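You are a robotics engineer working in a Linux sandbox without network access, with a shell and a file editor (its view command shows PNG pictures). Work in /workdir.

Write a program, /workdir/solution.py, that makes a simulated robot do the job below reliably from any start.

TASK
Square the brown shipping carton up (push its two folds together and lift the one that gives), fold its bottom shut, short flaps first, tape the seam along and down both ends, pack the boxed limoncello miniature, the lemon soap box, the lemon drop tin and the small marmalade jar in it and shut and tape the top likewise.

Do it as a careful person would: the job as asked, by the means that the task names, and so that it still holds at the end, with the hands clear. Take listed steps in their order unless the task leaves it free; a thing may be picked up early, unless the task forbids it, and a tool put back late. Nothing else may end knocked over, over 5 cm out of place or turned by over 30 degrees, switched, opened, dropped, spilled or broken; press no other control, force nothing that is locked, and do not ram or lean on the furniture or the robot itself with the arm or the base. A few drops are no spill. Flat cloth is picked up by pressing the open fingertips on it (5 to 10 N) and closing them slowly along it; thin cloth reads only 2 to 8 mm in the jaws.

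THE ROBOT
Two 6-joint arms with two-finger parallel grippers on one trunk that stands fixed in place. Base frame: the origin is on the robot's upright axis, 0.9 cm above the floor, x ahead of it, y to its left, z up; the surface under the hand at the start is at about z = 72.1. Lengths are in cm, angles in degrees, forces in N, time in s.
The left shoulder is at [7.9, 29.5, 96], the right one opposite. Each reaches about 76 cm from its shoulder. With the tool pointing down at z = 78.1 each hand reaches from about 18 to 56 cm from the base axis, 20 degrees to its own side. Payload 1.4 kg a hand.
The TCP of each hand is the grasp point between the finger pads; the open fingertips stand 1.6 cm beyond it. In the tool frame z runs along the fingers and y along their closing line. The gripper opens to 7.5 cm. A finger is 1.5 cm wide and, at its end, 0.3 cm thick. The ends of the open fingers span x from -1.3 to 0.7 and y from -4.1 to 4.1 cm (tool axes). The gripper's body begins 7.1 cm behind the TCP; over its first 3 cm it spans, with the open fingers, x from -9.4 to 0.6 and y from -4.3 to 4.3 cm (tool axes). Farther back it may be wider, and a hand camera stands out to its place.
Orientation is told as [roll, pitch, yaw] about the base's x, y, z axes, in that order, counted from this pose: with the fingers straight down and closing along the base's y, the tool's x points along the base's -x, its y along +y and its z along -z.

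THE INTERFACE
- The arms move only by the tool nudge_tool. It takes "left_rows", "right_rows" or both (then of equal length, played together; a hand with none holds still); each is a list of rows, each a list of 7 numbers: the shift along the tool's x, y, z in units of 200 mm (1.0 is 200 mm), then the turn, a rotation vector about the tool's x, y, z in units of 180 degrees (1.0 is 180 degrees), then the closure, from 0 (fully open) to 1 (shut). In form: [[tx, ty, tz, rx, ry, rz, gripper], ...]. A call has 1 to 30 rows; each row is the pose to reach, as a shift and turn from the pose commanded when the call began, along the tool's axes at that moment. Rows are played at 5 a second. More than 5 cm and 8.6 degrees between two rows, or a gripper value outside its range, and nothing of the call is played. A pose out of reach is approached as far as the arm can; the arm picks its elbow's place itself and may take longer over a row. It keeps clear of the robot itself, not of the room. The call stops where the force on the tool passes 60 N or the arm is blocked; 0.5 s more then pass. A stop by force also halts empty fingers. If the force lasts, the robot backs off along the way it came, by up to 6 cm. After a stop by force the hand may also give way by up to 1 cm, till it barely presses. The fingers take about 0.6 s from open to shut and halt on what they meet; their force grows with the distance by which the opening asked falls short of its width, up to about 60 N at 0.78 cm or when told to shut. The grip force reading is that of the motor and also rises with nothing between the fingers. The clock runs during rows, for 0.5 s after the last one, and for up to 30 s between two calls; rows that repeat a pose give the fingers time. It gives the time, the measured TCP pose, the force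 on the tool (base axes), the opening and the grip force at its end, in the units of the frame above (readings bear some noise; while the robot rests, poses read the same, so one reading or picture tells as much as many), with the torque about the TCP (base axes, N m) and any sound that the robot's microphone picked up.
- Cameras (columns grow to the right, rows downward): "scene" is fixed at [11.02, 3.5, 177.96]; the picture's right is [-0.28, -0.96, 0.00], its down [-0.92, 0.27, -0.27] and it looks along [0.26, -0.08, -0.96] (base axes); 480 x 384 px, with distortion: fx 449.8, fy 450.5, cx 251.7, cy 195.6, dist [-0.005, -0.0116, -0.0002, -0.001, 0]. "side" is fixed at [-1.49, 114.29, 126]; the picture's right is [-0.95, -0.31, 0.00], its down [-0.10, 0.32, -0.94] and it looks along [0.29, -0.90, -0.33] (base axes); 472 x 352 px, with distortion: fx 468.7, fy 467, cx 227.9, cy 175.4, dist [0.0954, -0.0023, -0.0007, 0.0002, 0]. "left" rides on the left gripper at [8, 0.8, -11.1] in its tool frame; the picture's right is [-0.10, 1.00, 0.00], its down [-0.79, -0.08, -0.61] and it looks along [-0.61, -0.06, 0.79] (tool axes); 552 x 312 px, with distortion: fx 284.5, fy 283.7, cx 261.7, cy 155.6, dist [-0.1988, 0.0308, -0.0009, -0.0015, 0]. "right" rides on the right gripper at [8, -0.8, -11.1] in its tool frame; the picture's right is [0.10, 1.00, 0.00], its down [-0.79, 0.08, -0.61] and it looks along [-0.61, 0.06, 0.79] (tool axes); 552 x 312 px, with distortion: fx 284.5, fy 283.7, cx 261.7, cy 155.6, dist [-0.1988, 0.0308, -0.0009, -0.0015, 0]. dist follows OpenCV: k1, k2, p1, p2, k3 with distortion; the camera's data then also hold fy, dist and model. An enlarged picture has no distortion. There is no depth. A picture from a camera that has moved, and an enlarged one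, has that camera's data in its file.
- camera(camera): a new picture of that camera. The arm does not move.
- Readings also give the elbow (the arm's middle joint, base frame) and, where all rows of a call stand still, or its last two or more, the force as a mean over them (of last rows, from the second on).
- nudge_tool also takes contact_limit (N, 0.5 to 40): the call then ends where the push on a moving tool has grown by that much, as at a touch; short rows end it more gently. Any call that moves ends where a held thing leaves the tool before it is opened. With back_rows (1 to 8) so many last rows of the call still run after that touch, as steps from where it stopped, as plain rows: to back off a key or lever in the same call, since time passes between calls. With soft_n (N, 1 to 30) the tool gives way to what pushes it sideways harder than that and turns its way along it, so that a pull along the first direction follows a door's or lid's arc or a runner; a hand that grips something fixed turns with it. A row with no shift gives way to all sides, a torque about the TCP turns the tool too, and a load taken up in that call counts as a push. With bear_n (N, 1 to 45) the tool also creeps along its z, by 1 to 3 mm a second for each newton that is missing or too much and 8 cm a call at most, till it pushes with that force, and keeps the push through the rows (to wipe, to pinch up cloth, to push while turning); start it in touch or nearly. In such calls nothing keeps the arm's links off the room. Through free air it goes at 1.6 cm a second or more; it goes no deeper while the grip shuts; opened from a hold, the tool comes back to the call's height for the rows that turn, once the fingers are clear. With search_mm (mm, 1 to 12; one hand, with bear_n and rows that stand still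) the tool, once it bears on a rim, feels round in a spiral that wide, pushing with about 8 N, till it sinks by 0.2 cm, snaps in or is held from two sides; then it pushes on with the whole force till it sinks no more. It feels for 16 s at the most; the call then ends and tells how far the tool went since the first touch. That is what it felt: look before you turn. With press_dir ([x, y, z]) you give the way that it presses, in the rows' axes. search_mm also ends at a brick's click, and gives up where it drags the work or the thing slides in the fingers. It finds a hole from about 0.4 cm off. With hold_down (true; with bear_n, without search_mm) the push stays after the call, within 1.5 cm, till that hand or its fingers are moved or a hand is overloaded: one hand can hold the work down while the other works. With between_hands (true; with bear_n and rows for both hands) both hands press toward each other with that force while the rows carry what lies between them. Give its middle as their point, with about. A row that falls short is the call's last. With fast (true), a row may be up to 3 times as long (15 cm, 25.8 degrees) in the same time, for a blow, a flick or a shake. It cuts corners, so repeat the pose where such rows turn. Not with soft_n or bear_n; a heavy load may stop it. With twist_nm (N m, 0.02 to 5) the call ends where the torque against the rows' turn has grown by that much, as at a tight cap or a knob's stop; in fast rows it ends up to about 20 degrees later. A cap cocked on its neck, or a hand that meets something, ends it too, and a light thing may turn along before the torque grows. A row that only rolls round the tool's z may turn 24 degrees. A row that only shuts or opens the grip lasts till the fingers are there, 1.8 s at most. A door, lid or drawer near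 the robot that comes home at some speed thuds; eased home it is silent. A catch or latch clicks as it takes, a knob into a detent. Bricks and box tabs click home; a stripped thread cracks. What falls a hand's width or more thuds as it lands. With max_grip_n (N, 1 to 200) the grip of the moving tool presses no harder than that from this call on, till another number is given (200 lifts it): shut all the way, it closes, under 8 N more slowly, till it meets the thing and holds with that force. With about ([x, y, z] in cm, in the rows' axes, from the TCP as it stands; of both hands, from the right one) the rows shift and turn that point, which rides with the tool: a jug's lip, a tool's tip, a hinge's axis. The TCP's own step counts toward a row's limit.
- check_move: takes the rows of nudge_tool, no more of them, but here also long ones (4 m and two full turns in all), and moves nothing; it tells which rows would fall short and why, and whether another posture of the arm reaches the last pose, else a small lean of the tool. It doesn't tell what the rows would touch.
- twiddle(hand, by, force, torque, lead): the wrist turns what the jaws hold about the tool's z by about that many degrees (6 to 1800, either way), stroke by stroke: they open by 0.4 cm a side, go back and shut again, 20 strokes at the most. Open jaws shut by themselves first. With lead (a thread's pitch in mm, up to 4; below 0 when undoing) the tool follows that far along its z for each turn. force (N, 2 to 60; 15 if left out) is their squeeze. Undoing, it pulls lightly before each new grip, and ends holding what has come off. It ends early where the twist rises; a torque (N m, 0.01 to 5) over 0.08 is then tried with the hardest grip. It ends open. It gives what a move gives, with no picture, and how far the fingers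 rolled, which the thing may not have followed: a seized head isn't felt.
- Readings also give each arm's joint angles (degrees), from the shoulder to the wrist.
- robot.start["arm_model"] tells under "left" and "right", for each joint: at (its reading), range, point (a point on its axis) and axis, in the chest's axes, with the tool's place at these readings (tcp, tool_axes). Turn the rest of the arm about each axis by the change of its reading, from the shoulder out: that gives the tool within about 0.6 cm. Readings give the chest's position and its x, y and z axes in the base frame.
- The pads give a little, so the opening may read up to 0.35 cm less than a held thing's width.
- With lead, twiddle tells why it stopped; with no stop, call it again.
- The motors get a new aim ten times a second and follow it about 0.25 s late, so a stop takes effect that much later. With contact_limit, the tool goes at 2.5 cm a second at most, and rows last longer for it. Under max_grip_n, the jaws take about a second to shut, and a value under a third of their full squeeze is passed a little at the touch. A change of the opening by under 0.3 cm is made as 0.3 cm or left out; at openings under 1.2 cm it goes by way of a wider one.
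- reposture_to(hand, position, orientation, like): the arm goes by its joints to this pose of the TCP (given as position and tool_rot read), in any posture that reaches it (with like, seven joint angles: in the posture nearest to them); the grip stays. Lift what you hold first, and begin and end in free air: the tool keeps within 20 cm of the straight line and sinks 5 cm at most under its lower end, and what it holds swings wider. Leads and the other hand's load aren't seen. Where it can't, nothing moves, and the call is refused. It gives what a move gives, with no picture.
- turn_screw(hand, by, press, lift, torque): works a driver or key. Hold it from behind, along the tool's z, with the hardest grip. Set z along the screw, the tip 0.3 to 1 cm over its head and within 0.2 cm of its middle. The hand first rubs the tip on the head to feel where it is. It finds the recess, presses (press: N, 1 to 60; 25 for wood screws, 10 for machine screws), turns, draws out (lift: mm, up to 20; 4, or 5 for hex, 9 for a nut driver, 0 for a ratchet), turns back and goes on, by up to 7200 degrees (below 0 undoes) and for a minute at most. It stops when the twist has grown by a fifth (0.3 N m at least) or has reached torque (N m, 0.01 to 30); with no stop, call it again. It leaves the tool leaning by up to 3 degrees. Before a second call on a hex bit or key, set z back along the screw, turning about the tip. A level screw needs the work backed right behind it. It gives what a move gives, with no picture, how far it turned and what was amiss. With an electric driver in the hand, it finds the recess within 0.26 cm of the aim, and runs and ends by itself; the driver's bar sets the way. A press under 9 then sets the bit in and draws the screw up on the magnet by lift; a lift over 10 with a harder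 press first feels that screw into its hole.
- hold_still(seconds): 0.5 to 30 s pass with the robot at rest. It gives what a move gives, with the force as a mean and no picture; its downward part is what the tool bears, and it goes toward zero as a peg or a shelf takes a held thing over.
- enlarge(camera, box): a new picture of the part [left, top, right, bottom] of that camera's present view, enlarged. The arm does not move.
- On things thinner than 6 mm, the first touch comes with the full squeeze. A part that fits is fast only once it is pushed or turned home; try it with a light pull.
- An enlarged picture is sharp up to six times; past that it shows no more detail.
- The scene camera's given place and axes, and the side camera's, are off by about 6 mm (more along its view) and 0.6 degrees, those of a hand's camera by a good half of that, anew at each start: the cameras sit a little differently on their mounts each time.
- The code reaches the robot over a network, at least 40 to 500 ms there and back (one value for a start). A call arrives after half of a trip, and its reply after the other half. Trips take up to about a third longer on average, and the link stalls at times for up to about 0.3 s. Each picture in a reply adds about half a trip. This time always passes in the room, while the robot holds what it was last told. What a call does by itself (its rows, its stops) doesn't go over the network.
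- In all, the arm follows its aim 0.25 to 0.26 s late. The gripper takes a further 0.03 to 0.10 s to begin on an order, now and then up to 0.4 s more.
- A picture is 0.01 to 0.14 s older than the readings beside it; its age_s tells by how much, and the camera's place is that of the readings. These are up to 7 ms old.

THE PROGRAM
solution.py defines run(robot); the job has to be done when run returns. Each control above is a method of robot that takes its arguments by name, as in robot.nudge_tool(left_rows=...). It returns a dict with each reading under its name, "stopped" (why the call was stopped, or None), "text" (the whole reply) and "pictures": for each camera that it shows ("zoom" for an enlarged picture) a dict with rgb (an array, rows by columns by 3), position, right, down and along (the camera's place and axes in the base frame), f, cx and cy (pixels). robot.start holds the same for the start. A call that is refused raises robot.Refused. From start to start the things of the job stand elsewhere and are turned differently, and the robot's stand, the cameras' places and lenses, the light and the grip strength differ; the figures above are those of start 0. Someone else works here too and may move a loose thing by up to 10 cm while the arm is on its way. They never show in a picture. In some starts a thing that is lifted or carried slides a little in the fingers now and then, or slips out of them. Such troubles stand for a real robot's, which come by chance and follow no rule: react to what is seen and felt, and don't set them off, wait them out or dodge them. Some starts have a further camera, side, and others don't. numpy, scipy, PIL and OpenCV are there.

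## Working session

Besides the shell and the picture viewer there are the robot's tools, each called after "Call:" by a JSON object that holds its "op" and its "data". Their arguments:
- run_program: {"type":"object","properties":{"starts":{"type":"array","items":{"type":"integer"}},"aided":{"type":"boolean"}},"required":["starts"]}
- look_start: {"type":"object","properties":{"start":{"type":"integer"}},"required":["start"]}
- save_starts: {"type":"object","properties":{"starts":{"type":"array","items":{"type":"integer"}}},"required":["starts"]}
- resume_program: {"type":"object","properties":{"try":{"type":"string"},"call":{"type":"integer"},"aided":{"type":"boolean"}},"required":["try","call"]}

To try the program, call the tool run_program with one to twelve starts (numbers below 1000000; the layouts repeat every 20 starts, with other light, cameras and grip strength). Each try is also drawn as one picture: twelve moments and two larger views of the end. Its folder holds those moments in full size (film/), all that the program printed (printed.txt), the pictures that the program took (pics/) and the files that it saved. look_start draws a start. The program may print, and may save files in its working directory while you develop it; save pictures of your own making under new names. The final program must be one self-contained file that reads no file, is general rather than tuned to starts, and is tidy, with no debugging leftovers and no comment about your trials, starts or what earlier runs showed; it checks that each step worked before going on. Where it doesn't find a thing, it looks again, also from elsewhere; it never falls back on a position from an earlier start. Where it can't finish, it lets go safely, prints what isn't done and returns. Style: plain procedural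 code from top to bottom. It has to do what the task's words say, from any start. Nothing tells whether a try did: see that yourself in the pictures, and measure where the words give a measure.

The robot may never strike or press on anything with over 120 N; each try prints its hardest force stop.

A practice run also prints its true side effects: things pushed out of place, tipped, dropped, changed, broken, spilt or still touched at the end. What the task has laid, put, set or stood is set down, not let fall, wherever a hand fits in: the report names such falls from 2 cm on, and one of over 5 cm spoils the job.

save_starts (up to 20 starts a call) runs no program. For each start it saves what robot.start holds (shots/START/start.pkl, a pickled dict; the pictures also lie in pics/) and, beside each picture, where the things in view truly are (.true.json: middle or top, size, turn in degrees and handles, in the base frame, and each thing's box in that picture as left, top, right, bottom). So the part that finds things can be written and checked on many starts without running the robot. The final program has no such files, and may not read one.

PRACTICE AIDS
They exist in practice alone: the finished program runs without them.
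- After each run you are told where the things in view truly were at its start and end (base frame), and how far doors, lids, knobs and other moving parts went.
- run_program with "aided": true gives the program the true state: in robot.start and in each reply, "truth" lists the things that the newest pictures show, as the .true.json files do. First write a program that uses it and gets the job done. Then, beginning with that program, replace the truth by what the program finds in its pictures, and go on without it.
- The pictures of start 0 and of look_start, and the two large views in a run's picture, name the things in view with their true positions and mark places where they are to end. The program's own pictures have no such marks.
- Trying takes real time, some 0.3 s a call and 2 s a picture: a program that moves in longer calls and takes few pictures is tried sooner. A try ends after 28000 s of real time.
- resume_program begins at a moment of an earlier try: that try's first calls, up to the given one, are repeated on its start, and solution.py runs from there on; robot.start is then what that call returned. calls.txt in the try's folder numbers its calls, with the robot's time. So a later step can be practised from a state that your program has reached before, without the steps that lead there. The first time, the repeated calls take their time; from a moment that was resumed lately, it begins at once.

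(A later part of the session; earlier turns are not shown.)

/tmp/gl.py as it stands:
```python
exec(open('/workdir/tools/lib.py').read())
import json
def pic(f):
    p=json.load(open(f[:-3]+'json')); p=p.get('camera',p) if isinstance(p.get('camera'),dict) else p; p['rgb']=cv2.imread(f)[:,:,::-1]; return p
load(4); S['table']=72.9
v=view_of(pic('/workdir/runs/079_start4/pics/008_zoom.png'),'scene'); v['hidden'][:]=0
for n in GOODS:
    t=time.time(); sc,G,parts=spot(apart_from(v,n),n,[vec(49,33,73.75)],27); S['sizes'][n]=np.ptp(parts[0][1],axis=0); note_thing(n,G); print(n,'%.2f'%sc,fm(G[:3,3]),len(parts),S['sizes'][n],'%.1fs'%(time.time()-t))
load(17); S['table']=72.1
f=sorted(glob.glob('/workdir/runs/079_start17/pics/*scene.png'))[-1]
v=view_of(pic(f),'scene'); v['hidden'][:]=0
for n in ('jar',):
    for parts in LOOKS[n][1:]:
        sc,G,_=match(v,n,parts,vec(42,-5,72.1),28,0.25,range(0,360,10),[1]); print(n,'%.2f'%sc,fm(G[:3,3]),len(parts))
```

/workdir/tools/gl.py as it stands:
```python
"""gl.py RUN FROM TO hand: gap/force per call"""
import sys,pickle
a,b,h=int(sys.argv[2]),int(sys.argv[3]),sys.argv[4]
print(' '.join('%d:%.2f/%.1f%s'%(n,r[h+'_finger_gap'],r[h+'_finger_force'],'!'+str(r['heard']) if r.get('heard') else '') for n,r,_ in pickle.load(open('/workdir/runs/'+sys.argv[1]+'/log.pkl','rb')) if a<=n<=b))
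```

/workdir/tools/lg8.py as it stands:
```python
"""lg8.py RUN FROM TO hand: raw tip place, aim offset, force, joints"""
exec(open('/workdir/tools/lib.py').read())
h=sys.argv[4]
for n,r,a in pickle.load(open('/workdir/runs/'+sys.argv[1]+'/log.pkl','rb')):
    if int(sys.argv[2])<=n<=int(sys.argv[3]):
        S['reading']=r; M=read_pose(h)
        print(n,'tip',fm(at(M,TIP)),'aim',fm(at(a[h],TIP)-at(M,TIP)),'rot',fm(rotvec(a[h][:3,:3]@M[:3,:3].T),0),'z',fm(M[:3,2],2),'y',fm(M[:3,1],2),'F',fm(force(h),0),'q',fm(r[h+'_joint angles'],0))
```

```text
truly, at the end (base frame, cm): brown shipping carton middle [54.3, -12.9, 78.0], turned -46.0 degrees; boxed limoncello miniature middle [50.8, -13.0, 75.4], turned -45.0 degrees; brown shipping carton inside top [48.8, -18.2, 73.5], turned -46.0 degrees; lemon soap box middle [43.8, -15.3, 75.0], turned -48.0 degrees; lemon drop tin middle [44.4, -15.5, 78.0], turned -147.0 degrees; small marmalade jar middle [49.0, -20.0, 75.5], turned 126.0 degrees; brown shipping carton back top flap middle [46.2, -21.1, 83.0], turned to 90.3 degrees (shut 90.0, open 0.0)
truly, parts that move: brown shipping carton left bottom flap turns from 90 (shut) to 0 (open) degrees: 0 at the start, -0.2 to 153.4 on the way, 89.7 at the end; brown shipping carton front bottom flap turns from 90 (shut) to 0 (open) degrees: 0 at the start, -2.9 to 90.3 on the way, 90 at the end; brown shipping carton left wall turns from 90 (shut) to 0 (open) degrees: 2 at the start, 2 to 135 on the way, 89 at the end; brown shipping carton left top flap turns from 90 (shut) to 0 (open) degrees: 0 at the start, -58.5 to 105.7 on the way, 90 at the end; brown shipping carton back bottom flap turns from 90 (shut) to 0 (open) degrees: 0 at the start, -4.7 to 90.3 on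 the way, 90 at the end; brown shipping carton front top flap turns from 90 (shut) to 0 (open) degrees: 0 at the start, -1.6 to 90.3 on the way, 90.3 at the end; brown shipping carton back wall turns from 90 (shut) to 0 (open) degrees: 178 at the start, 45 to 178 on the way, 91 at the end; brown shipping carton back top flap turns from 90 (shut) to 0 (open) degrees: 0 at the start, -6.2 to 90.3 on the way, 90.3 at the end
[ WARN:0@2577.498] global loadsave.cpp:1063 imwrite_ Unsupported depth image for selected encoder is fallbacked to CV_8U.
The carton is packed, and taped at both ends.

start 167: the program ran to its end; ended at 2202 s after 1035 calls; force stops 0; side effects: none; picture: runs/121_start167/film.png
truly, at the start (base frame, cm): brown shipping carton middle [44.1, -1.3, 73.7], turned -75.0 degrees; boxed limoncello miniature middle [42.2, 30.9, 76.2], turned 155.0 degrees; brown shipping carton inside top [39.8, -2.5, 81.4], turned -75.0 degrees; lemon soap box middle [46.1, 38.3, 75.8], turned 155.0 degrees; lemon drop tin middle [41.4, 19.6, 75.7], turned 152.0 degrees; small marmalade jar middle [33.2, 23.9, 76.3], turned 152.0 degrees; brown shipping carton left bottom flap middle [35.0, -0.1, 74.4], turned to 0.0 degrees (shut 90.0, open 0.0); brown shipping carton front bottom flap middle [35.5, -3.6, 73.7], turned to 0.0 degrees (shut 90.0, open 0.0); order board middle [41.2, 29.2, 73.9], turned 152.0 degrees; brown shipping carton back bottom flap middle [39.4, -18.1, 74.6], turned to 0.0 degrees (shut 90.0, open 0.0); brown shipping carton left wall middle [43.2, 2.1, 74.4], turned to 2.0 degrees (shut 90.0, open 0.0); brown shipping carton back wall middle [48.0, -15.8, 74.6], turned to 178.0 degrees (shut 90.0, open 0.0);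 brown shipping carton left top flap middle [51.4, 4.3, 74.4], turned to 0.0 degrees (shut 90.0, open 0.0); brown shipping carton front top flap middle [52.7, 1.0, 73.7], turned to 0.0 degrees (shut 90.0, open 0.0); brown shipping carton back top flap middle [56.6, -13.5, 74.6], turned to 0.0 degrees (shut 90.0, open 0.0)
truly, at the end (base frame, cm): brown shipping carton middle [52.6, -6.3, 78.8], turned -42.0 degrees; boxed limoncello miniature middle [49.4, -6.5, 76.1], turned 137.0 degrees; brown shipping carton inside top [47.4, -12.0, 74.3], turned -42.0 degrees; lemon soap box middle [42.6, -9.5, 75.8], turned 136.0 degrees; lemon drop tin middle [43.1, -10.0, 78.7], turned -129.0 degrees; small marmalade jar middle [47.7, -14.2, 76.1], turned 109.0 degrees
truly, parts that move: brown shipping carton left bottom flap turns from 90 (shut) to 0 (open) degrees: 0 at the start, 0 to 154.3 on the way, 89.7 at the end; brown shipping carton front bottom flap turns from 90 (shut) to 0 (open) degrees: 0 at the start, -5.5 to 90.3 on the way, 90 at the end; brown shipping carton back bottom flap turns from 90 (shut) to 0 (open) degrees: 0 at the start, -7.9 to 90.3 on the way, 90 at the end; brown shipping carton left wall turns from 90 (shut) to 0 (open) degrees: 2 at the start, 2 to 135 on the way, 88.5 at the end; brown shipping carton back wall turns from 90 (shut) to 0 (open) degrees: 178 at the start, 45 to 178 on the way, 91.5 at the end; brown shipping carton left top flap turns from 90 (shut) to 0 (open) degrees: 0 at the start, -53.9 to 111.7 on the way, 90 at the end; brown shipping carton front top flap turns from 90 (shut) to 0 (open) degrees: 0 at the start, -4.2 to 90.3 on the way, 90.3 at the end; brown shipping carton back top flap turns from 90 (shut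) to 0 (open) degrees: 0 at the start, -2.2 to 90.3 on the way, 90.3 at the end
[ WARN:0@2777.056] global loadsave.cpp:1063 imwrite_ Unsupported depth image for selected encoder is fallbacked to CV_8U.
The carton is packed, and taped at both ends.

start 169: the program ran to its end; ended at 2546 s after 1148 calls; force stops 0; side effects: none; picture: runs/121_start169/film.png
truly, at the start (base frame, cm): boxed limoncello miniature middle [40.3, 16.9, 74.7], turned -107.0 degrees; brown shipping carton inside top [27.4, -15.9, 79.9], turned -11.0 degrees; lemon soap box middle [31.9, 20.0, 74.3], turned -107.0 degrees; lemon drop tin middle [52.3, 17.7, 74.4], turned -110.0 degrees; small marmalade jar middle [48.9, 8.5, 75.0], turned -110.0 degrees; terracotta tile middle [38.5, 60.7, 72.5], turned -95.0 degrees; brown shipping carton back bottom flap middle [41.3, -23.2, 73.1], turned to 0.0 degrees (shut 90.0, open 0.0); brown shipping carton front bottom flap middle [26.6, -20.3, 72.2], turned to 0.0 degrees (shut 90.0, open 0.0); brown shipping carton left bottom flap middle [23.2, -19.2, 72.9], turned to 0.0 degrees (shut 90.0, open 0.0); brown shipping carton back wall middle [43.0, -14.5, 73.1], turned to 178.0 degrees (shut 90.0, open 0.0); brown shipping carton left wall middle [24.9, -10.9, 72.9], turned to 2.0 degrees (shut 90.0, open 0.0); brown shipping carton back top flap middle [44.7, -5.8, 73.1], turned to 0.0 degrees (shut 90.0, open 0.0); folded blue t-shirt middle [57.8, 58.2, 77.2], turned -95.0 degrees; brown shipping carton front top flap middle [30.0, -2.9, 72.2], turned to 0.0 degrees (shut 90.0, open 0.0); brown shipping carton left top flap middle [26.5, -2.6, 72.9], turned to 0.0 degrees (shut 90.0, open 0.0); folded blue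 t-shirt middle [57.9, 57.7, 75.1], turned -93.0 degrees
truly, at the end (base frame, cm): brown shipping carton middle [50.2, -8.7, 77.3], turned -47.0 degrees; boxed limoncello miniature middle [47.6, -9.0, 74.6], turned -46.0 degrees; brown shipping carton inside top [44.7, -14.0, 72.8], turned -47.0 degrees; lemon soap box middle [40.1, -11.2, 74.2], turned 134.0 degrees; lemon drop tin middle [40.6, -11.2, 77.2], turned 40.0 degrees; small marmalade jar middle [45.1, -16.0, 74.8], turned -137.0 degrees
truly, parts that move: brown shipping carton back bottom flap turns from 90 (shut) to 0 (open) degrees: 0 at the start, -2.5 to 90.3 on the way, 90 at the end; brown shipping carton front bottom flap turns from 90 (shut) to 0 (open) degrees: 0 at the start, -2.2 to 90.3 on the way, 90 at the end; brown shipping carton left bottom flap turns from 90 (shut) to 0 (open) degrees: 0 at the start, -0.4 to 158.6 on the way, 89.7 at the end; brown shipping carton back wall turns from 90 (shut) to 0 (open) degrees: 178 at the start, 45 to 178 on the way, 91.9 at the end; brown shipping carton left wall turns from 90 (shut) to 0 (open) degrees: 2 at the start, 2 to 135 on the way, 88.1 at the end; brown shipping carton back top flap turns from 90 (shut) to 0 (open) degrees: 0 at the start, -2.3 to 90.3 on the way, 90.3 at the end; brown shipping carton front top flap turns from 90 (shut) to 0 (open) degrees: 0 at the start, -2.8 to 90.3 on the way, 90.3 at the end; brown shipping carton left top flap turns from 90 (shut) to 0 (open) degrees: 0 at the start, -50.8 to 113.2 on the way, 90 at the end
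[ WARN:0@3621.184] global loadsave.cpp:1063 imwrite_ Unsupported depth image for selected encoder is fallbacked to CV_8U.
The carton is packed, and taped at both ends.

start 170: the program ran to its end; ended at 2049 s after 1005 calls; force stops 0; side effects: none; picture: runs/121_start170/film.png
truly, at the start (base frame, cm): brown shipping carton middle [49.3, -6.8, 72.6], turned -31.0 degrees; boxed limoncello miniature middle [35.6, 30.7, 75.1], turned -175.0 degrees; brown shipping carton inside top [47.0, -10.6, 80.3], turned -31.0 degrees; lemon soap box middle [35.2, 39.7, 74.7], turned -175.0 degrees; lemon drop tin middle [40.8, 19.7, 74.7], turned -178.0 degrees; small marmalade jar middle [31.2, 19.3, 75.4], turned -178.0 degrees; order board middle [35.7, 28.6, 72.8], turned -178.0 degrees; brown shipping carton left bottom flap middle [41.9, -12.2, 73.2], turned to 0.0 degrees (shut 90.0, open 0.0); brown shipping carton left wall middle [46.3, -4.9, 73.2], turned to 2.0 degrees (shut 90.0, open 0.0); brown shipping carton front bottom flap middle [44.7, -14.3, 72.6], turned to 0.0 degrees (shut 90.0, open 0.0); brown shipping carton left top flap middle [50.8, 2.3, 73.2], turned to 0.0 degrees (shut 90.0, open 0.0); brown shipping carton front top flap middle [54.0, 0.8, 72.6], turned to 0.0 degrees (shut 90.0, open 0.0); brown shipping carton back bottom flap middle [57.5, -22.2, 73.5], turned to 0.0 degrees (shut 90.0, open 0.0); brown shipping carton back wall middle [62.1, -14.6, 73.5], turned to 178.0 degrees (shut 90.0, open 0.0)
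truly, at the end (base frame, cm): brown shipping carton middle [55.6, -4.4, 77.6], turned -39.0 degrees; boxed limoncello miniature middle [52.4, -5.2, 74.9], turned -34.0 degrees; brown shipping carton inside top [50.8, -10.3, 73.2], turned -39.0 degrees; lemon soap box middle [45.7, -7.9, 74.6], turned 141.0 degrees; lemon drop tin middle [46.8, -8.8, 77.4], turned -130.0 degrees; small marmalade jar middle [51.1, -12.4, 75.1], turned -21.0 degrees
truly, parts that move: brown shipping carton left bottom flap turns from 90 (shut) to 0 (open) degrees: 0 at the start, -0.5 to 152.5 on the way, 89.7 at the end; brown shipping carton left wall turns from 90 (shut) to 0 (open) degrees: 2 at the start, 2 to 135 on the way, 87.6 at the end; brown shipping carton front bottom flap turns from 90 (shut) to 0 (open) degrees: 0 at the start, -3.7 to 90.3 on the way, 90 at the end; brown shipping carton left top flap turns from 90 (shut) to 0 (open) degrees: 0 at the start, -49.9 to 109.7 on the way, 90 at the end; brown shipping carton front top flap turns from 90 (shut) to 0 (open) degrees: 0 at the start, -2.9 to 90.3 on the way, 90.3 at the end; brown shipping carton back bottom flap turns from 90 (shut) to 0 (open) degrees: 0 at the start, -4.1 to 90.3 on the way, 90 at the end; brown shipping carton back wall turns from 90 (shut) to 0 (open) degrees: 178 at the start, 45 to 178 on the way, 92.4 at the end; brown shipping carton back top flap turns from 90 (shut) to 0 (open) degrees: 0 at the start, -6 to 90.3 on the way, 90.2 at the end
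[ WARN:0@2970.648] global loadsave.cpp:1063 imwrite_ Unsupported depth image for selected encoder is fallbacked to CV_8U.
The carton is packed, and taped at both ends.

start 171: the program ran to its end; ended at 2505 s after 1118 calls; force stops 0; side effects: none; picture: runs/121_start171/film.png
truly, at the start (base frame, cm): brown shipping carton middle [42.8, -16.1, 72.9], turned -102.0 degrees; boxed limoncello miniature middle [59.7, 12.3, 75.3], turned 71.0 degrees; brown shipping carton inside top [38.4, -15.2, 80.5], turned -102.0 degrees; lemon soap box middle [68.0, 9.0, 74.9], turned 71.0 degrees; lemon drop tin middle [47.7, 12.3, 75.0], turned 68.0 degrees; small marmalade jar middle [51.2, 20.7, 75.5], turned 68.0 degrees; brown shipping carton left bottom flap middle [35.2, -10.9, 73.5], turned to 0.0 degrees (shut 90.0, open 0.0); brown shipping carton front bottom flap middle [34.1, -14.3, 72.9], turned to 0.0 degrees (shut 90.0, open 0.0); order board middle [57.7, 13.1, 73.1], turned 68.0 degrees; brown shipping carton left wall middle [43.5, -12.7, 73.5], turned to 2.0 degrees (shut 90.0, open 0.0); brown shipping carton back bottom flap middle [31.0, -29.0, 73.8], turned to 0.0 degrees (shut 90.0, open 0.0); brown shipping carton back wall middle [39.7, -30.8, 73.8], turned to 178.0 degrees (shut 90.0, open 0.0); brown shipping carton right bottom flap middle [30.7, -32.5, 73.1], turned to -0.0 degrees (shut 90.0, open 0.0); brown shipping carton left top flap middle [51.8, -14.4, 73.5], turned to 0.0 degrees (shut 90.0, open 0.0); brown shipping carton front top flap middle [51.5, -18.0, 72.9], turned to 0.0 degrees (shut 90.0, open 0.0); brown shipping carton back top flap middle [48.4, -32.6, 73.8], turned to 0.0 degrees (shut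 90.0, open 0.0)
truly, at the end (base frame, cm): brown shipping carton middle [53.7, -6.4, 77.9], turned -43.0 degrees; boxed limoncello miniature middle [50.0, -7.2, 75.1], turned 142.0 degrees; brown shipping carton inside top [48.5, -12.1, 73.5], turned -43.0 degrees; lemon soap box middle [43.8, -9.4, 74.8], turned 137.0 degrees; lemon drop tin middle [43.2, -9.0, 77.7], turned -177.0 degrees; small marmalade jar middle [48.6, -14.1, 75.2], turned 153.0 degrees
truly, parts that move: brown shipping carton left bottom flap turns from 90 (shut) to 0 (open) degrees: 0 at the start, -0.6 to 156.9 on the way, 89.7 at the end; brown shipping carton front bottom flap turns from 90 (shut) to 0 (open) degrees: 0 at the start, -3.3 to 90.4 on the way, 90 at the end; brown shipping carton left wall turns from 90 (shut) to 0 (open) degrees: 2 at the start, 2 to 135 on the way, 88.9 at the end; brown shipping carton back bottom flap turns from 90 (shut) to 0 (open) degrees: 0 at the start, -5.3 to 90.3 on the way, 90 at the end; brown shipping carton back wall turns from 90 (shut) to 0 (open) degrees: 178 at the start, 45 to 178 on the way, 91.1 at the end; brown shipping carton right bottom flap turns from 90 (shut) to 0 (open) degrees: -0 at the start, -6.2 to 158 on the way, 89.7 at the end; brown shipping carton left top flap turns from 90 (shut) to 0 (open) degrees: 0 at the start, -56.1 to 106.1 on the way, 90 at the end; brown shipping carton front top flap turns from 90 (shut) to 0 (open) degrees: 0 at the start, -3.3 to 90.3 on the way, 90.3 at the end
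[ WARN:0@2858.305] global loadsave.cpp:1063 imwrite_ Unsupported depth image for selected encoder is fallbacked to CV_8U.
The carton is packed, and taped at both ends.

start 178: the program ran to its end; ended at 3338 s after 1271 calls; force stops 0; side effects: none; picture: runs/121_start178/film.png
truly, at the start (base frame, cm): brown shipping carton middle [29.6, -19.8, 72.7], turned -86.0 degrees; boxed limoncello miniature middle [35.6, 14.2, 75.1], turned -130.0 degrees; brown shipping carton inside top [25.1, -20.2, 80.3], turned -86.0 degrees; lemon soap box middle [29.4, 20.0, 74.7], turned -130.0 degrees; lemon drop tin middle [46.3, 10.1, 74.8], turned -133.0 degrees; small marmalade jar middle [40.4, 3.8, 75.4], turned -133.0 degrees; brown shipping carton left wall middle [29.3, -16.3, 73.3], turned to 2.0 degrees (shut 90.0, open 0.0); order board middle [37.1, 12.8, 72.9], turned -133.0 degrees; brown shipping carton front top flap middle [38.4, -19.2, 72.7], turned to 0.0 degrees (shut 90.0, open 0.0); brown shipping carton left top flap middle [37.8, -15.7, 73.3], turned to 0.0 degrees (shut 90.0, open 0.0); brown shipping carton back wall middle [30.6, -34.8, 73.6], turned to 178.0 degrees (shut 90.0, open 0.0); brown shipping carton front bottom flap middle [20.7, -20.5, 72.7], turned to 0.0 degrees (shut 90.0, open 0.0); brown shipping carton left bottom flap middle [20.9, -16.9, 73.3], turned to 0.0 degrees (shut 90.0, open 0.0); brown shipping carton back top flap middle [39.5, -34.2, 73.6], turned to 0.0 degrees (shut 90.0, open 0.0); brown shipping carton back bottom flap middle [21.8, -35.4, 73.6], turned to 0.0 degrees (shut 90.0, open 0.0); carton leaflet middle [66.7, -24.6, 85.8], turned -91.0 degrees
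truly, at the end (base frame, cm): brown shipping carton middle [45.5, -13.4, 77.7], turned -49.0 degrees; boxed limoncello miniature middle [42.0, -14.0, 74.9], turned -41.0 degrees; lemon soap box middle [34.9, -15.4, 74.6], turned 130.0 degrees; lemon drop tin middle [34.9, -15.1, 77.5], turned -63.0 degrees; small marmalade jar middle [39.3, -20.2, 74.9], turned 128.0 degrees; brown shipping carton back top flap middle [37.0, -21.2, 82.8], turned to 90.3 degrees (shut 90.0, open 0.0); brown shipping carton right top flap middle [44.6, -24.2, 82.4], turned to 90.0 degrees (shut 90.0, open 0.0); brown shipping carton back wall middle [34.2, -23.7, 77.7], turned to 91.4 degrees (shut 90.0, open 0.0)
truly, parts that move: brown shipping carton left wall turns from 90 (shut) to 0 (open) degrees: 2 at the start, 2 to 135 on the way, 88.6 at the end; brown shipping carton front top flap turns from 90 (shut) to 0 (open) degrees: 0 at the start, -1.9 to 90.3 on the way, 90.3 at the end; brown shipping carton left top flap turns from 90 (shut) to 0 (open) degrees: 0 at the start, -53.6 to 115.9 on the way, 90 at the end; brown shipping carton back wall turns from 90 (shut) to 0 (open) degrees: 178 at the start, 45 to 178 on the way, 91.4 at the end; brown shipping carton front bottom flap turns from 90 (shut) to 0 (open) degrees: 0 at the start, -2.3 to 90.3 on the way, 90 at the end; brown shipping carton left bottom flap turns from 90 (shut) to 0 (open) degrees: 0 at the start, -0.6 to 157.8 on the way, 89.7 at the end; brown shipping carton back top flap turns from 90 (shut) to 0 (open) degrees: 0 at the start, -6.6 to 90.3 on the way, 90.3 at the end; brown shipping carton back bottom flap turns from 90 (shut) to 0 (open) degrees: 0 at the start, -2.9 to 90.3 on the way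, 90 at the end
[ WARN:0@4589.847] global loadsave.cpp:1063 imwrite_ Unsupported depth image for selected encoder is fallbacked to CV_8U.
The carton is packed, and taped at both ends.
```

```bash
cd /workdir; tail -22 runs/121_start160/log.txt | cut -c1-200; echo ======; head -30 runs/121_start162/log.txt | cut -c1-160; echo ======; sed -n '/CHECKPOINT 4/,$p' runs/121_start163/log.txt | cut -c1-170 | head -70
```

```text
CHECKPOINT 3 call 544 clock 1180.5
   close gun 0.71 (0.3 0.0) 2
   gun grip 2.18
   hold 2.8 share 0.83 aim 12.5 real 5.4 (49 36 79 25 86 -4)
   hold 2.4 share 1.00 aim 9.2 real 5.1 (31 51 58 45 43 -16)
   [591] heard: snap
   tape 4 9 3 True 26 6.3
   [597] stopped in row 11 (right hand): the held thing left the tool; the commanded pose is now the measured one
Trouble: a thing slipped out of the right hand
   FAILED [598] check_loads:343 < play:371 < move:391 < carry_gun:1937 < lay_gun:1973 < tape_end:2196
[607] take_stock: (44 -15 -43) a87  sh0.60 | a88 bt=3
   seek gun scene 0.47 (37.4 -69.7 71.8) 6 False 7
   seek gun right 0.51 (37.2 -69.7 71.8) 1 False 7
   seek gun right 0.59 (37.6 -69.5 71.8) 1 False 7
   seek gun right 0.69 (37.2 -69.5 71.8) 0 True 7
   seek gun scene 0.53 (37.1 -68.7 71.8) 3 False 7
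   seek gun right 0.68 (36.9 -68.7 71.8) 1 True 7
   seek gun scene 0.57 (36.7 -68.3 71.8) 1 False 7
   seek gun right 0.77 (36.7 -68.3 71.8) 0 True 7
Trouble: the tape gun lies on the wrong face
   FAILED [628] see_gun:1907 < take_stock:2459
Not done: tape the bottom, pack the goods, fold the top shut, tape the top, put the tape gun back
======
   seek gun scene 0.36 (10.3 -53.6 72.0) 160 False 6
   seek gun scene 0.37 (10.3 -53.8 72.0) 162 False 6
   seek gun right 0.73 (38.2 -71.3 72.0) -3 True 6
   squaring place (46 -28 -116) 5.9 room 2.3; now (36 -30 -95) -6.2
   drag left right (46 -28 -116)
   squaring place (46 -28 -116) 5.9 room 2.3; now (38 -30 -94) -4.4
   edge right (47 -30 -120)
   squaring place (46 -28 -116) 5.9 room 2.3; now (47 -32 -121) -0.0
   edge right (47 -28 -120)
   squaring place (46 -28 -116) 5.9 room 2.3; now (47 -27 -115) 4.4
   calibrated on 18 of 18 tips 4 cost 43 table 71.82
   calibrated on 18 of 18 tips 4 cost 31 table 71.86
   seek gun scene 0.36 (9.4 -54.1 71.9) 173 False 6
   seek gun scene 0.36 (9.2 -54.3 71.9) 175 False 6
   seek gun right 0.56 (38.4 -71.8 71.9) -101 False 6
   seek gun right 0.79 (38.7 -72.1 71.9) -4 False 6
   seek gun right 0.77 (38.4 -71.8 71.9) -6 False 6
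Trouble: the gun is not to be seen
   FAILED [138] seek:1108 < survey:1173 < get_ready:2430
   seek gun scene 0.36 (9.4 -54.1 71.9) 173 False 6
   seek gun scene 0.36 (9.3 -54.3 71.9) 173 False 6
   seek gun right 0.57 (38.4 -71.8 71.9) -100 False 6
   seek gun right 0.79 (38.8 -72.0 71.9) -5 False 6
   seek gun right 0.77 (38.4 -71.8 71.9) -108 False 6
Trouble: the gun is not to be seen
   FAILED [159] seek:1108 < survey:1173 < get_ready:2427
   seek gun scene 0.36 (9.4 -54.1 71.9) 173 False 6
   seek gun scene 0.36 (9.3 -54.3 71.9) 173 False 6
   seek gun right 0.57 (38.4 -71.8 71.9) -100 False 6
   seek gun right 0.79 (38.8 -72.0 71.9) -4 False 6
======
CHECKPOINT 4 call 476 clock 1042.7
[492] lay_carton: (47 -15 -48) a87  sh0.59 | a88 
[510] carry r 1.4 2-8 to (45 -17 -48): (45 -16 -48) a86  sh0.51 WIDE20 | a88 
[533] pair (4 -0 5 -0 6 0) 13/13: (44 -16 -49) a87 (-26 -26) sh0.66 | a88 lt=-26 rt=-26
[552] carry r 2.3 0-9 to (43 -28 -80): (43 -28 -80) a87  sh0.74 | a88 
[553] pack_thing: (43 -28 -80) a87  sh0.73 | a88 
   width 3.61 true 3.63
   limoncello right take -0.1 put -5.4 pitch -36
   limoncello left take 1.9 put 2.0 pitch -6
   limoncello right take -0.1 put 0.5 pitch -36
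   close limoncello 0.80 (-0.1 0.2) 0
   grip 3.59/7 at l (0.29 -0.11 0.58)(2 -2 1) gap 3.59 at l (0.42 0.05 0.82)(1 0 -1)
[579] pack_thing: (43 -28 -80) a87  sh0.74 | a88 
   width 3.67 true 3.63
   limoncello right take 1.9 put -0.1 pitch -12
   close limoncello 0.78 (-0.1 0.3) 0
   grip 3.59/7 at r (-0.21 0.01 0.68)(0 0 1) gap 3.59 at r (0.23 0.24 1.15)(1 -0 2)
   true limoncello (46.7 -25.2 72.9) in carton (-2.2 -4.8 -4.5) tilt 3 age 0
[610] pack_thing: (43 -28 -80) a88  sh0.72 | a88 
   soap box right take -3.5 put -6.7 pitch -42
   soap box left take 2.0 put 2.0 pitch 0
   soap box right take -1.2 put -0.8 pitch -48
   close soap box 0.83 (0.0 0.2) 0
   grip 4.76/7 at l (0.63 -0.04 0.34)(-1 1 -0) gap 4.76 at l (0.53 0.02 0.53)(0 -0 -0)
[634] pack_thing: (43 -28 -80) a88  sh0.73 | a88 
   soap box right take 1.9 put 0.6 pitch 18
   close soap box 0.82 (-0.2 0.3) 0
   grip 4.73/6 at r (0.90 0.02 0.80)(-2 -2 3) gap 4.73 at r (-0.76 0.02 1.04)(-3 -1 2)
   true soap box (40.6 -23.4 73.2) in carton (-5.1 -4.5 1.2) tilt 0 age 0
[663] pack_thing: (43 -28 -80) a88  sh0.71 | a88 
   jar right take 0.8 put 0.7 pitch -12
   close jar 0.71 (0.2 0.3) 8
   grip 5.67/15 at r (0.16 -0.22 0.79)(2 1 1)    [676] heard: thud | stopped in row 30 (right hand): the held thing left the tool; the commanded pose is now the measured 
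[682] pack_thing: (43 -28 -80) a88  sh0.73 | a87 
   tin right take -0.4 put -4.5 pitch -42
   tin left take 1.7 put 1.9 pitch 24
   tin right take -0.4 put -0.2 pitch -42
   close tin 0.82 (0.2 0.2) 1
   grip 5.54/8 at l (-0.88 -0.21 0.54)(2 -2 1) gap 5.54 at l (0.54 0.76 0.79)(-2 3 3)
[704] pack_thing: (43 -28 -80) a88  sh0.73 | a87 
   tin right take 2.1 put 1.0 pitch 6
   close tin 0.86 (0.0 0.3) 0
   grip 5.46/16 at r (0.15 -0.72 0.52)(1 0 0) gap 5.46 at r (-0.69 -0.23 0.83)(-1 0 -0)
   true tin (40.7 -23.7 76.0) in carton (-4.8 -1.7 1.1) tilt 0 age 0
CHECKPOINT 5 call 729 clock 1534.2
[748] carry r 2.4 0-9 to (42 -18 -83): (41 -18 -84) a87  sh0.66 | a88 
[758] bend 60: (41 -18 -84) a87 (-26 30) sh0.61 | a87 lt=-26 rt=28
[768] bend 53: (41 -19 -84) a88 (24 30) sh0.57 | a87 lt=24 rt=28
[806] pair (3 -0 4 -1 5 1) 16/16: (41 -18 -84) a87 (65 61) sh0.66 | a88 lt=59 rt=60
[814] crease r 3.2/2.1: (41 -18 -84) a87  sh0.58 | a88 lt=59 rt=73
[840] bend: (40 -19 -85) a87 (9) sh0.72 | a87 ft=9 lt=91 rt=73
[848] crease r 3.3/2.1: (40 -19 -85) a87  sh0.73 | a87 lt=88 rt=77
[876] bend: (40 -19 -85) a87 (14) sh0.73 | a87 ft=14 lt=94 rt=77
[895] carry r 2.4 0-9 to (47 -17 -45): (47 -16 -46) a88  sh0.74 | a88 lt=88 rt=77
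[920] front (14 0 14 0) 5/16: (47 -16 -45) a88 (2 12) sh0.76 | a89 bt=2 ft=13 rt=77
[944] front (14 0 14 0) 5/16: (47 -16 -45) a89 (3 12) sh0.75 | a90 bt=2 ft=12 lt=80 rt=77
[966] front (14 0 14 0) 5/16: (47 -16 -45) a89 (2 11) sh0.74 | a90 bt=2 ft=12 lt=79 rt=77
[990] front (14 0 14 0) 5/16: (47 -16 -45) a89 (3 11) sh0.75 | a90 bt=2 ft=12 lt=78 rt=77
[1014] front (14 0 14 0) 5/16: (47 -16 -45) a90 (3 11) sh0.74 | a90 bt=2 ft=12 lt=78 rt=77
[1038] front (14 0 14 0) 5/16: (47 -16 -45) a90 (3 11) sh0.73 | a90 bt=2 ft=12 lt=77 rt=77
Trouble: the long top flaps do not stay folded
   FAILED [1038] fold_long_flaps:2156 < shut_top:2183
[1046] take_stock: (47 -16 -45) a90 (11 3) sh0.74 | a90 bt=2 ft=12 lt=77 rt=77
[1065] carry r 2.3 0-9 to (42 -18 -83): (42 -18 -83) a90  sh0.55 | a90 ft=5 lt=60 rt=77
[1073] crease r 3.2/2.1: (42 -18 -83) a90  sh0.57 | a90 ft=5 lt=60 rt=79
[1094] bend: (42 -18 -83) a88 (23) sh0.57 | a87 bt=-2 ft=23 lt=90 rt=79
[1115] carry r 2.4 0-9 to (47 -17 -45): (48 -16 -46) a88  sh0.55 WIDE6 | a87 bt=-1 lt=88 rt=79
[1140] front (14 0 14 0) 5/16: (48 -16 -45) a89 (2 17) sh0.75 | a90 bt=2 ft=18 rt=80
[1165] front (14 0 14 0) 6/16: (48 -16 -45) a89 (6 17) sh0.77 | a90 bt=5 ft=18 rt=80
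[1192] front (14 0 14 0) 6/16: (48 -16 -45) a89 (9 17) sh0.73 | a90 bt=8 ft=18 rt=81
```

```bash
cd /workdir; grep -n "676\]" runs/121_start163/log.txt | cut -c1-400; python3 tools/gl.py 121_start163 668 680 right; python3 tools/lg8.py 121_start163 672 680 right | cut -c1-120; ls runs/121_start163/pics | sed -n '1,400p' | tr '\n' ' ' | cut -c1-300; cat tools/gun10.py | head -40
```

```text
69:   grip 5.67/15 at r (0.16 -0.22 0.79)(2 1 1)    [676] heard: thud | stopped in row 30 (right hand): the held thing left the tool; the commanded pose is now the measured one
668:7.49/0.1 669:7.49/0.0 670:7.49/0.1 671:7.49/0.0 672:7.49/0.1 673:7.49/0.2 674:5.67/15.2 675:5.67/15.2 676:2.70/0.0!thud 677:0.05/0.1 678:0.05/0.2 679:6.37/0.0 680:6.37/0.0
672 tip (49.6 4.9 74.6) aim (0.1 -0.4 -0.4) rot (-0 0 -0) z (0.25 0.09 -0.96) y (0.30 0.94 0.16) F (-8 -6 1) q (36 71 0 
673 tip (49.7 4.8 74.6) aim (0.0 -0.4 -0.4) rot (-0 0 -0) z (0.25 0.09 -0.96) y (0.30 0.94 0.17) F (-2 -2 0) q (36 71 0 
674 tip (49.7 4.7 74.5) aim (0.0 -0.3 -0.3) rot (-0 0 -0) z (0.25 0.09 -0.96) y (0.30 0.94 0.16) F (2 1 1) q (36 71 0 42
675 tip (49.1 4.4 80.5) aim (0.7 0.3 1.2) rot (2 -1 -0) z (0.26 0.10 -0.96) y (0.30 0.94 0.18) F (8 6 -3) q (36 64 0 44 
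676 tip (43.7 -29.5 94.3) aim (0.2 -0.2 0.0) rot (-0 -0 -1) z (0.09 -0.19 -0.98) y (0.97 0.24 0.05) F (-2 -0 -1) q (-1 2
677 tip (43.8 -29.6 94.4) aim (0.1 0.0 -0.3) rot (0 0 -0) z (0.10 -0.19 -0.98) y (0.97 0.24 0.05) F (0 -0 0) q (-1 20 0 
678 tip (43.8 -29.6 94.3) aim (0.1 0.0 -0.2) rot (0 0 -0) z (0.10 -0.19 -0.98) y (0.97 0.24 0.05) F (0 -0 0) q (-1 20 0 
679 tip (43.8 -29.6 94.4) aim (0.1 0.0 -0.2) rot (0 0 -0) z (0.10 -0.19 -0.98) y (0.97 0.24 0.05) F (0 0 -0) q (-1 20 0 
680 tip (43.9 -29.6 100.2) aim (0.0 0.0 -0.0) rot (0 -0 -0) z (0.15 -0.19 -0.97) y (0.97 0.24 0.10) F (6 0 2) q (-1 18 0
000_left.json 000_left.png 000_right.json 000_right.png 000_scene.json 000_scene.png 000_side.json 000_side.png 004_scene.json 004_scene.png 005_zoom.json 005_zoom.png 006_zoom.json 006_zoom.png 007_scene.json 007_scene.png 008_zoom.json 008_zoom.png 037_zoom.json 037_zoom.png 038_zoom.json 038_zoom
"""all views in which the program sought the gun: best match, handle colour"""
exec(open('/workdir/tools/lib.py').read())
import json
def pics_by_call(d):
    calls=[int(l.split()[0]) for l in open(d+'/calls.txt') if l.split()[-1] in('enlarge','camera')]
    fs=sorted((f for f in glob.glob(d+'/pics/*.png') if not os.path.basename(f).startswith('000')),key=lambda f:int(os.path.basename(f).split('_')[0]))
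    return dict(zip(calls,[f[:-4] for f in fs])),len(calls),len(fs)
def pic(f):
    j=json.load(open(f+'.json')); j['rgb']=cv2.imread(f+'.png')[:,:,::-1]; o=f.split('_')[-1]; return view_of(j,'scene' if o=='zoom' else o)
def state_at(d,n,log):
    sight(min(glob.glob(d+'/sight_*'),key=lambda f:abs(int(f[-8:-4])-n))); S['reading']=[r for k,r,a in log if k<=n][-1]
if __name__=='__main__':
    d='/workdir/runs/'+sys.argv[1]; P,a,b=pics_by_call(d); log=pickle.load(open(d+'/log.pkl','rb')); print(a,b); ims=[]
    for n in map(int,sys.argv[2:]):
        state_at(d,n,log); v=apart_from(pic(P[n]),'gun'); sc,G,parts=spot(v,'gun',[on_bench(S['poses']['gun'][:3,3])],15)
        px=project(v,at(G,[p.mean(0) for _,p in parts]))[0]
        print(n,P[n][-9:],'%.2f'%sc,fm(G[:2,3]),'%.0f'%heading(G[:3,0]),sample(v['hidden'],px,1),sample(v['warmth'],px)[0],np.median(v['warmth']))
        im=draw(v,[(pose((0,0,0)),vec(1,1,1))])
        for p in px: cv2.circle(im,tuple(p.astype(int)),4,(0,0,255),1)
        ims.append(im)
    mont(ims,'/tmp/m%s.png'%sys.argv[1][-3:],3)
```

View /workdir/runs/121_start163/film.png

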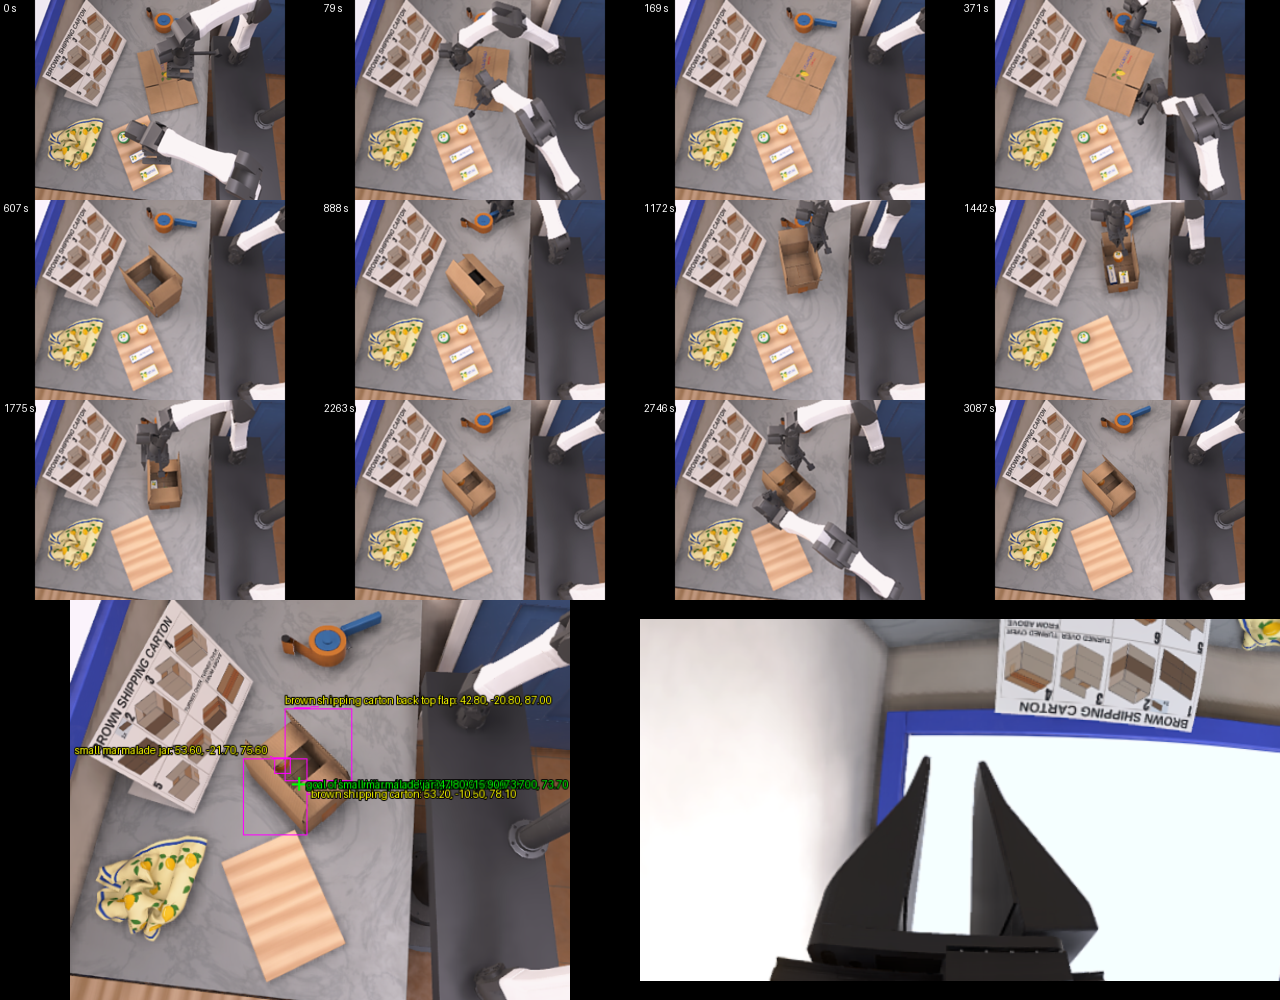

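```bash
cd /workdir; cat src/close.py; sed -n '/CHECKPOINT 5/,/CHECKPOINT 6/p' runs/121_start166/log.txt | cut -c1-150; sed -n '/CHECKPOINT 5/,/CHECKPOINT 6/p' runs/116_start143/log.txt | cut -c1-150
```

```text
# ---------------------------------------------------------------- shutting an end

def taping_place(end):
    """A place for the carton where the gun has a clear run over it, passing just in front of the left arm that holds it."""
    places = grid_of(range(32, 56), range(-36, -3), (4, 7))
    away = places[:, :2] - FEET['left'][:2]
    places[:, 2] += np.degrees(np.arctan2(away[:, 1], away[:, 0]))
    gun = [(25, 0, 17), (-34, 0, 12) if end == 'bottom' else (19, 0, 8)]
    merit = roominess(places, np.vstack([STANDING_OUTLINE, gun]), [0] * len(STANDING_OUTLINE) + [50, 50])
    merit -= np.maximum(np.linalg.norm(away, axis=1) - 60, 0) / 3 + np.linalg.norm((places - (45, -15, -46)) / (12, 12, 20), axis=1)
    stations = [gun_over(end, *place) for place in ((-3 - END_WALL, -4), (-END_WALL, 1), (END_WALL, 1), (END_WALL, -LEGS[end]))] + [cutting(end, 26)]
    paths = standing(end, places)[:, None] @ inv(S['carton']) @ stations @ GUN_GRIP
    return places[choose('right', paths, merit, 4, opening=GUN_HANDLE, boxes=boxes_but('carton', 'gun'), partner=False)[0]]


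def free_place(liked, leeway):
    """The place for the carton that is nearest to the liked one and leaves it room."""
    places = liked + grid_of(range(-12, 13), range(-20, 21), range(-12, 13, 4))
    return places[np.argmax(roominess(places) - np.linalg.norm((places - liked) / leeway, axis=1))]


def least_fold(flaps):
    return min(S['folds'].get(flap, 0) for flap in flaps)


def fold_short_flaps(end, angle):
    """Bends the two flaps a little, each by itself, and then pushes both in so far; if they jam, one after the other."""
    flaps, jammed = [(wall, end) for wall in SHORT], False
    enough = dict.fromkeys(flaps, resting_angle(angle) - 13)
    for _ in range(8):
        flap, (propped, _) = sorted(flaps, key=lambda f: least_fold([f]) - enough[f])
        if least_fold([flap]) > enough[flap]:
            return
        if least_fold([flap]) < 13:
            bend(flap)
        elif push_flaps(SHORT, end, angle, propped if jammed else None):
            enough.update(dict.fromkeys([flap] if jammed else flaps, 42))
        else:
            jammed = True
        see_carton(flaps=[f for f in flaps if not 35 < least_fold([f]) < 50])
    raise Failed('the short %s flaps do not stay folded' % end)


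def fold_long_flaps(end):
    for _ in range(6):
        wall, propped = sorted(LONG, key=lambda w: least_fold([(w, end)]))
        if least_fold([(wall, end)]) > 38:
            return
        push_flaps(LONG, end, 88, propped)
        see_carton(flaps=[(wall, end), (propped, end)])
    raise Failed('the long %s flaps do not stay folded' % end)


def shut_bottom():
    stand_carton('bottom')
    if least_fold([(wall, 'bottom') for wall in LONG]) < 13:
        shift_carton('bottom', taping_place('bottom'))
        fold_short_flaps('bottom', 118)
        for wall in SHORT:
            crease((wall, 'bottom'), 158)
            see_carton()
        shift_carton('bottom', taping_place('bottom'))
    fold_long_flaps('bottom')


def shut_top():
    """The goods leave room to crease only one short flap; the other is held down while the first long flap goes over it."""
    for _ in range(3):
        if least_fold([('front', 'top')]) < 13:
            shift_carton('top', free_place(vec(42, -18, -83), (4, 6, 8)))
            fold_short_flaps('top', 108)
            crease(('right', 'top'), 158)
            see_carton()
            bend_over(('front', 'top'), 52, ('left', 'top'))
            see_carton(flaps=[('front', 'top')])
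    if least_fold([('back', 'top')]) < 13:
        shift_carton('top', taping_place('top'))
    fold_long_flaps('top')


def tape_end(end):
    """Tapes the seam, unless a whole run of the gun has been heard already, and looks whether the tape holds."""
    if S['taped'] != end:
        if least_fold([(wall, end) for wall in LONG]) == 90 and not tape_shows(end):
            see_carton(flaps=[(wall, end) for wall in LONG])
        shift_carton(end, taping_place(end), 2.5)
        fold_long_flaps(end)
        take_gun()
        S['taped'] = end if tape_seam(end) else None
        park('left')
        lay_gun()
        see_carton()
    if not (S['taped'] and tape_shows(end)):
        S['taped'] = None
        raise Failed('the tape does not hold the %s shut' % end)
    look_at_legs(end)  #dev
CHECKPOINT 5 call 696 clock 1518.1
[715] carry r 2.4 0-9 to (42 -18 -83): (41 -18 -83) a88  sh0.73 | a88 
[725] bend 53: (42 -18 -83) a88 (22 -25) sh0.62 | a87 lt=22 rt=-26
[737] bend 60: (42 -18 -84) a88 (22 31) sh0.56 WIDE5 | a87 lt=22 rt=29
[774] pair (4 0 4 0 6 0) 16/16: (42 -18 -84) a88 (61 62) sh0.64 | a87 lt=60 rt=61
[782] crease r 2.1/2.1: (42 -18 -83) a88  sh0.61 | a88 rt=84
[808] bend: (42 -18 -82) a88 (26) sh0.60 | a87 ft=24 lt=88 rt=84
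[827] carry r 2.4 0-9 to (48 -19 -45): (49 -18 -46) a89  sh0.60 | a87 lt=88 rt=83
[862] front (7 0 12 0) 16/16: (49 -18 -45) a90 (45 25) sh0.78 | a89 bt=46 ft=23
[896] back (6 0 8 0) 14/14: (49 -18 -45) a90 (49 45) sh0.86 | a89 bt=45 ft=48 lt=88
CHECKPOINT 6 call 897 clock 1821.5
CHECKPOINT 5 call 838 clock 1645.9
[857] carry r 2.4 0-9 to (42 -18 -83): (41 -18 -83) a88  sh0.66 | a88 
[867] bend 53: (41 -18 -83) a88 (24 -25) sh0.64 | a88 lt=24 rt=-26
[877] bend 60: (41 -18 -83) a88 (24 30) sh0.60 | a88 lt=24 rt=29
[915] pair (2 0 5 0 6 0) 16/16: (41 -18 -83) a88 (61 62) sh0.57 | a88 lt=61 rt=60
[923] crease r 1.9/2.1: (41 -19 -83) a88  sh0.57 | a88 rt=84
[951] bend: (41 -19 -82) a89 (25) sh0.61 WIDE3 | a88 ft=24 lt=88 rt=84
[970] carry r 2.4 0-9 to (47 -16 -44): (48 -15 -45) a87  sh0.69 | a88 lt=88 rt=84
[1008] front (8 0 11 0) 16/16: (48 -15 -45) a88 (45 23) sh0.76 | a89 bt=45 ft=23
[1044] back (6 0 7 0) 14/14: (48 -15 -44) a88 (49 46) sh0.75 | a89 bt=44 ft=48 lt=88
CHECKPOINT 6 call 1045 clock 1950.4
```

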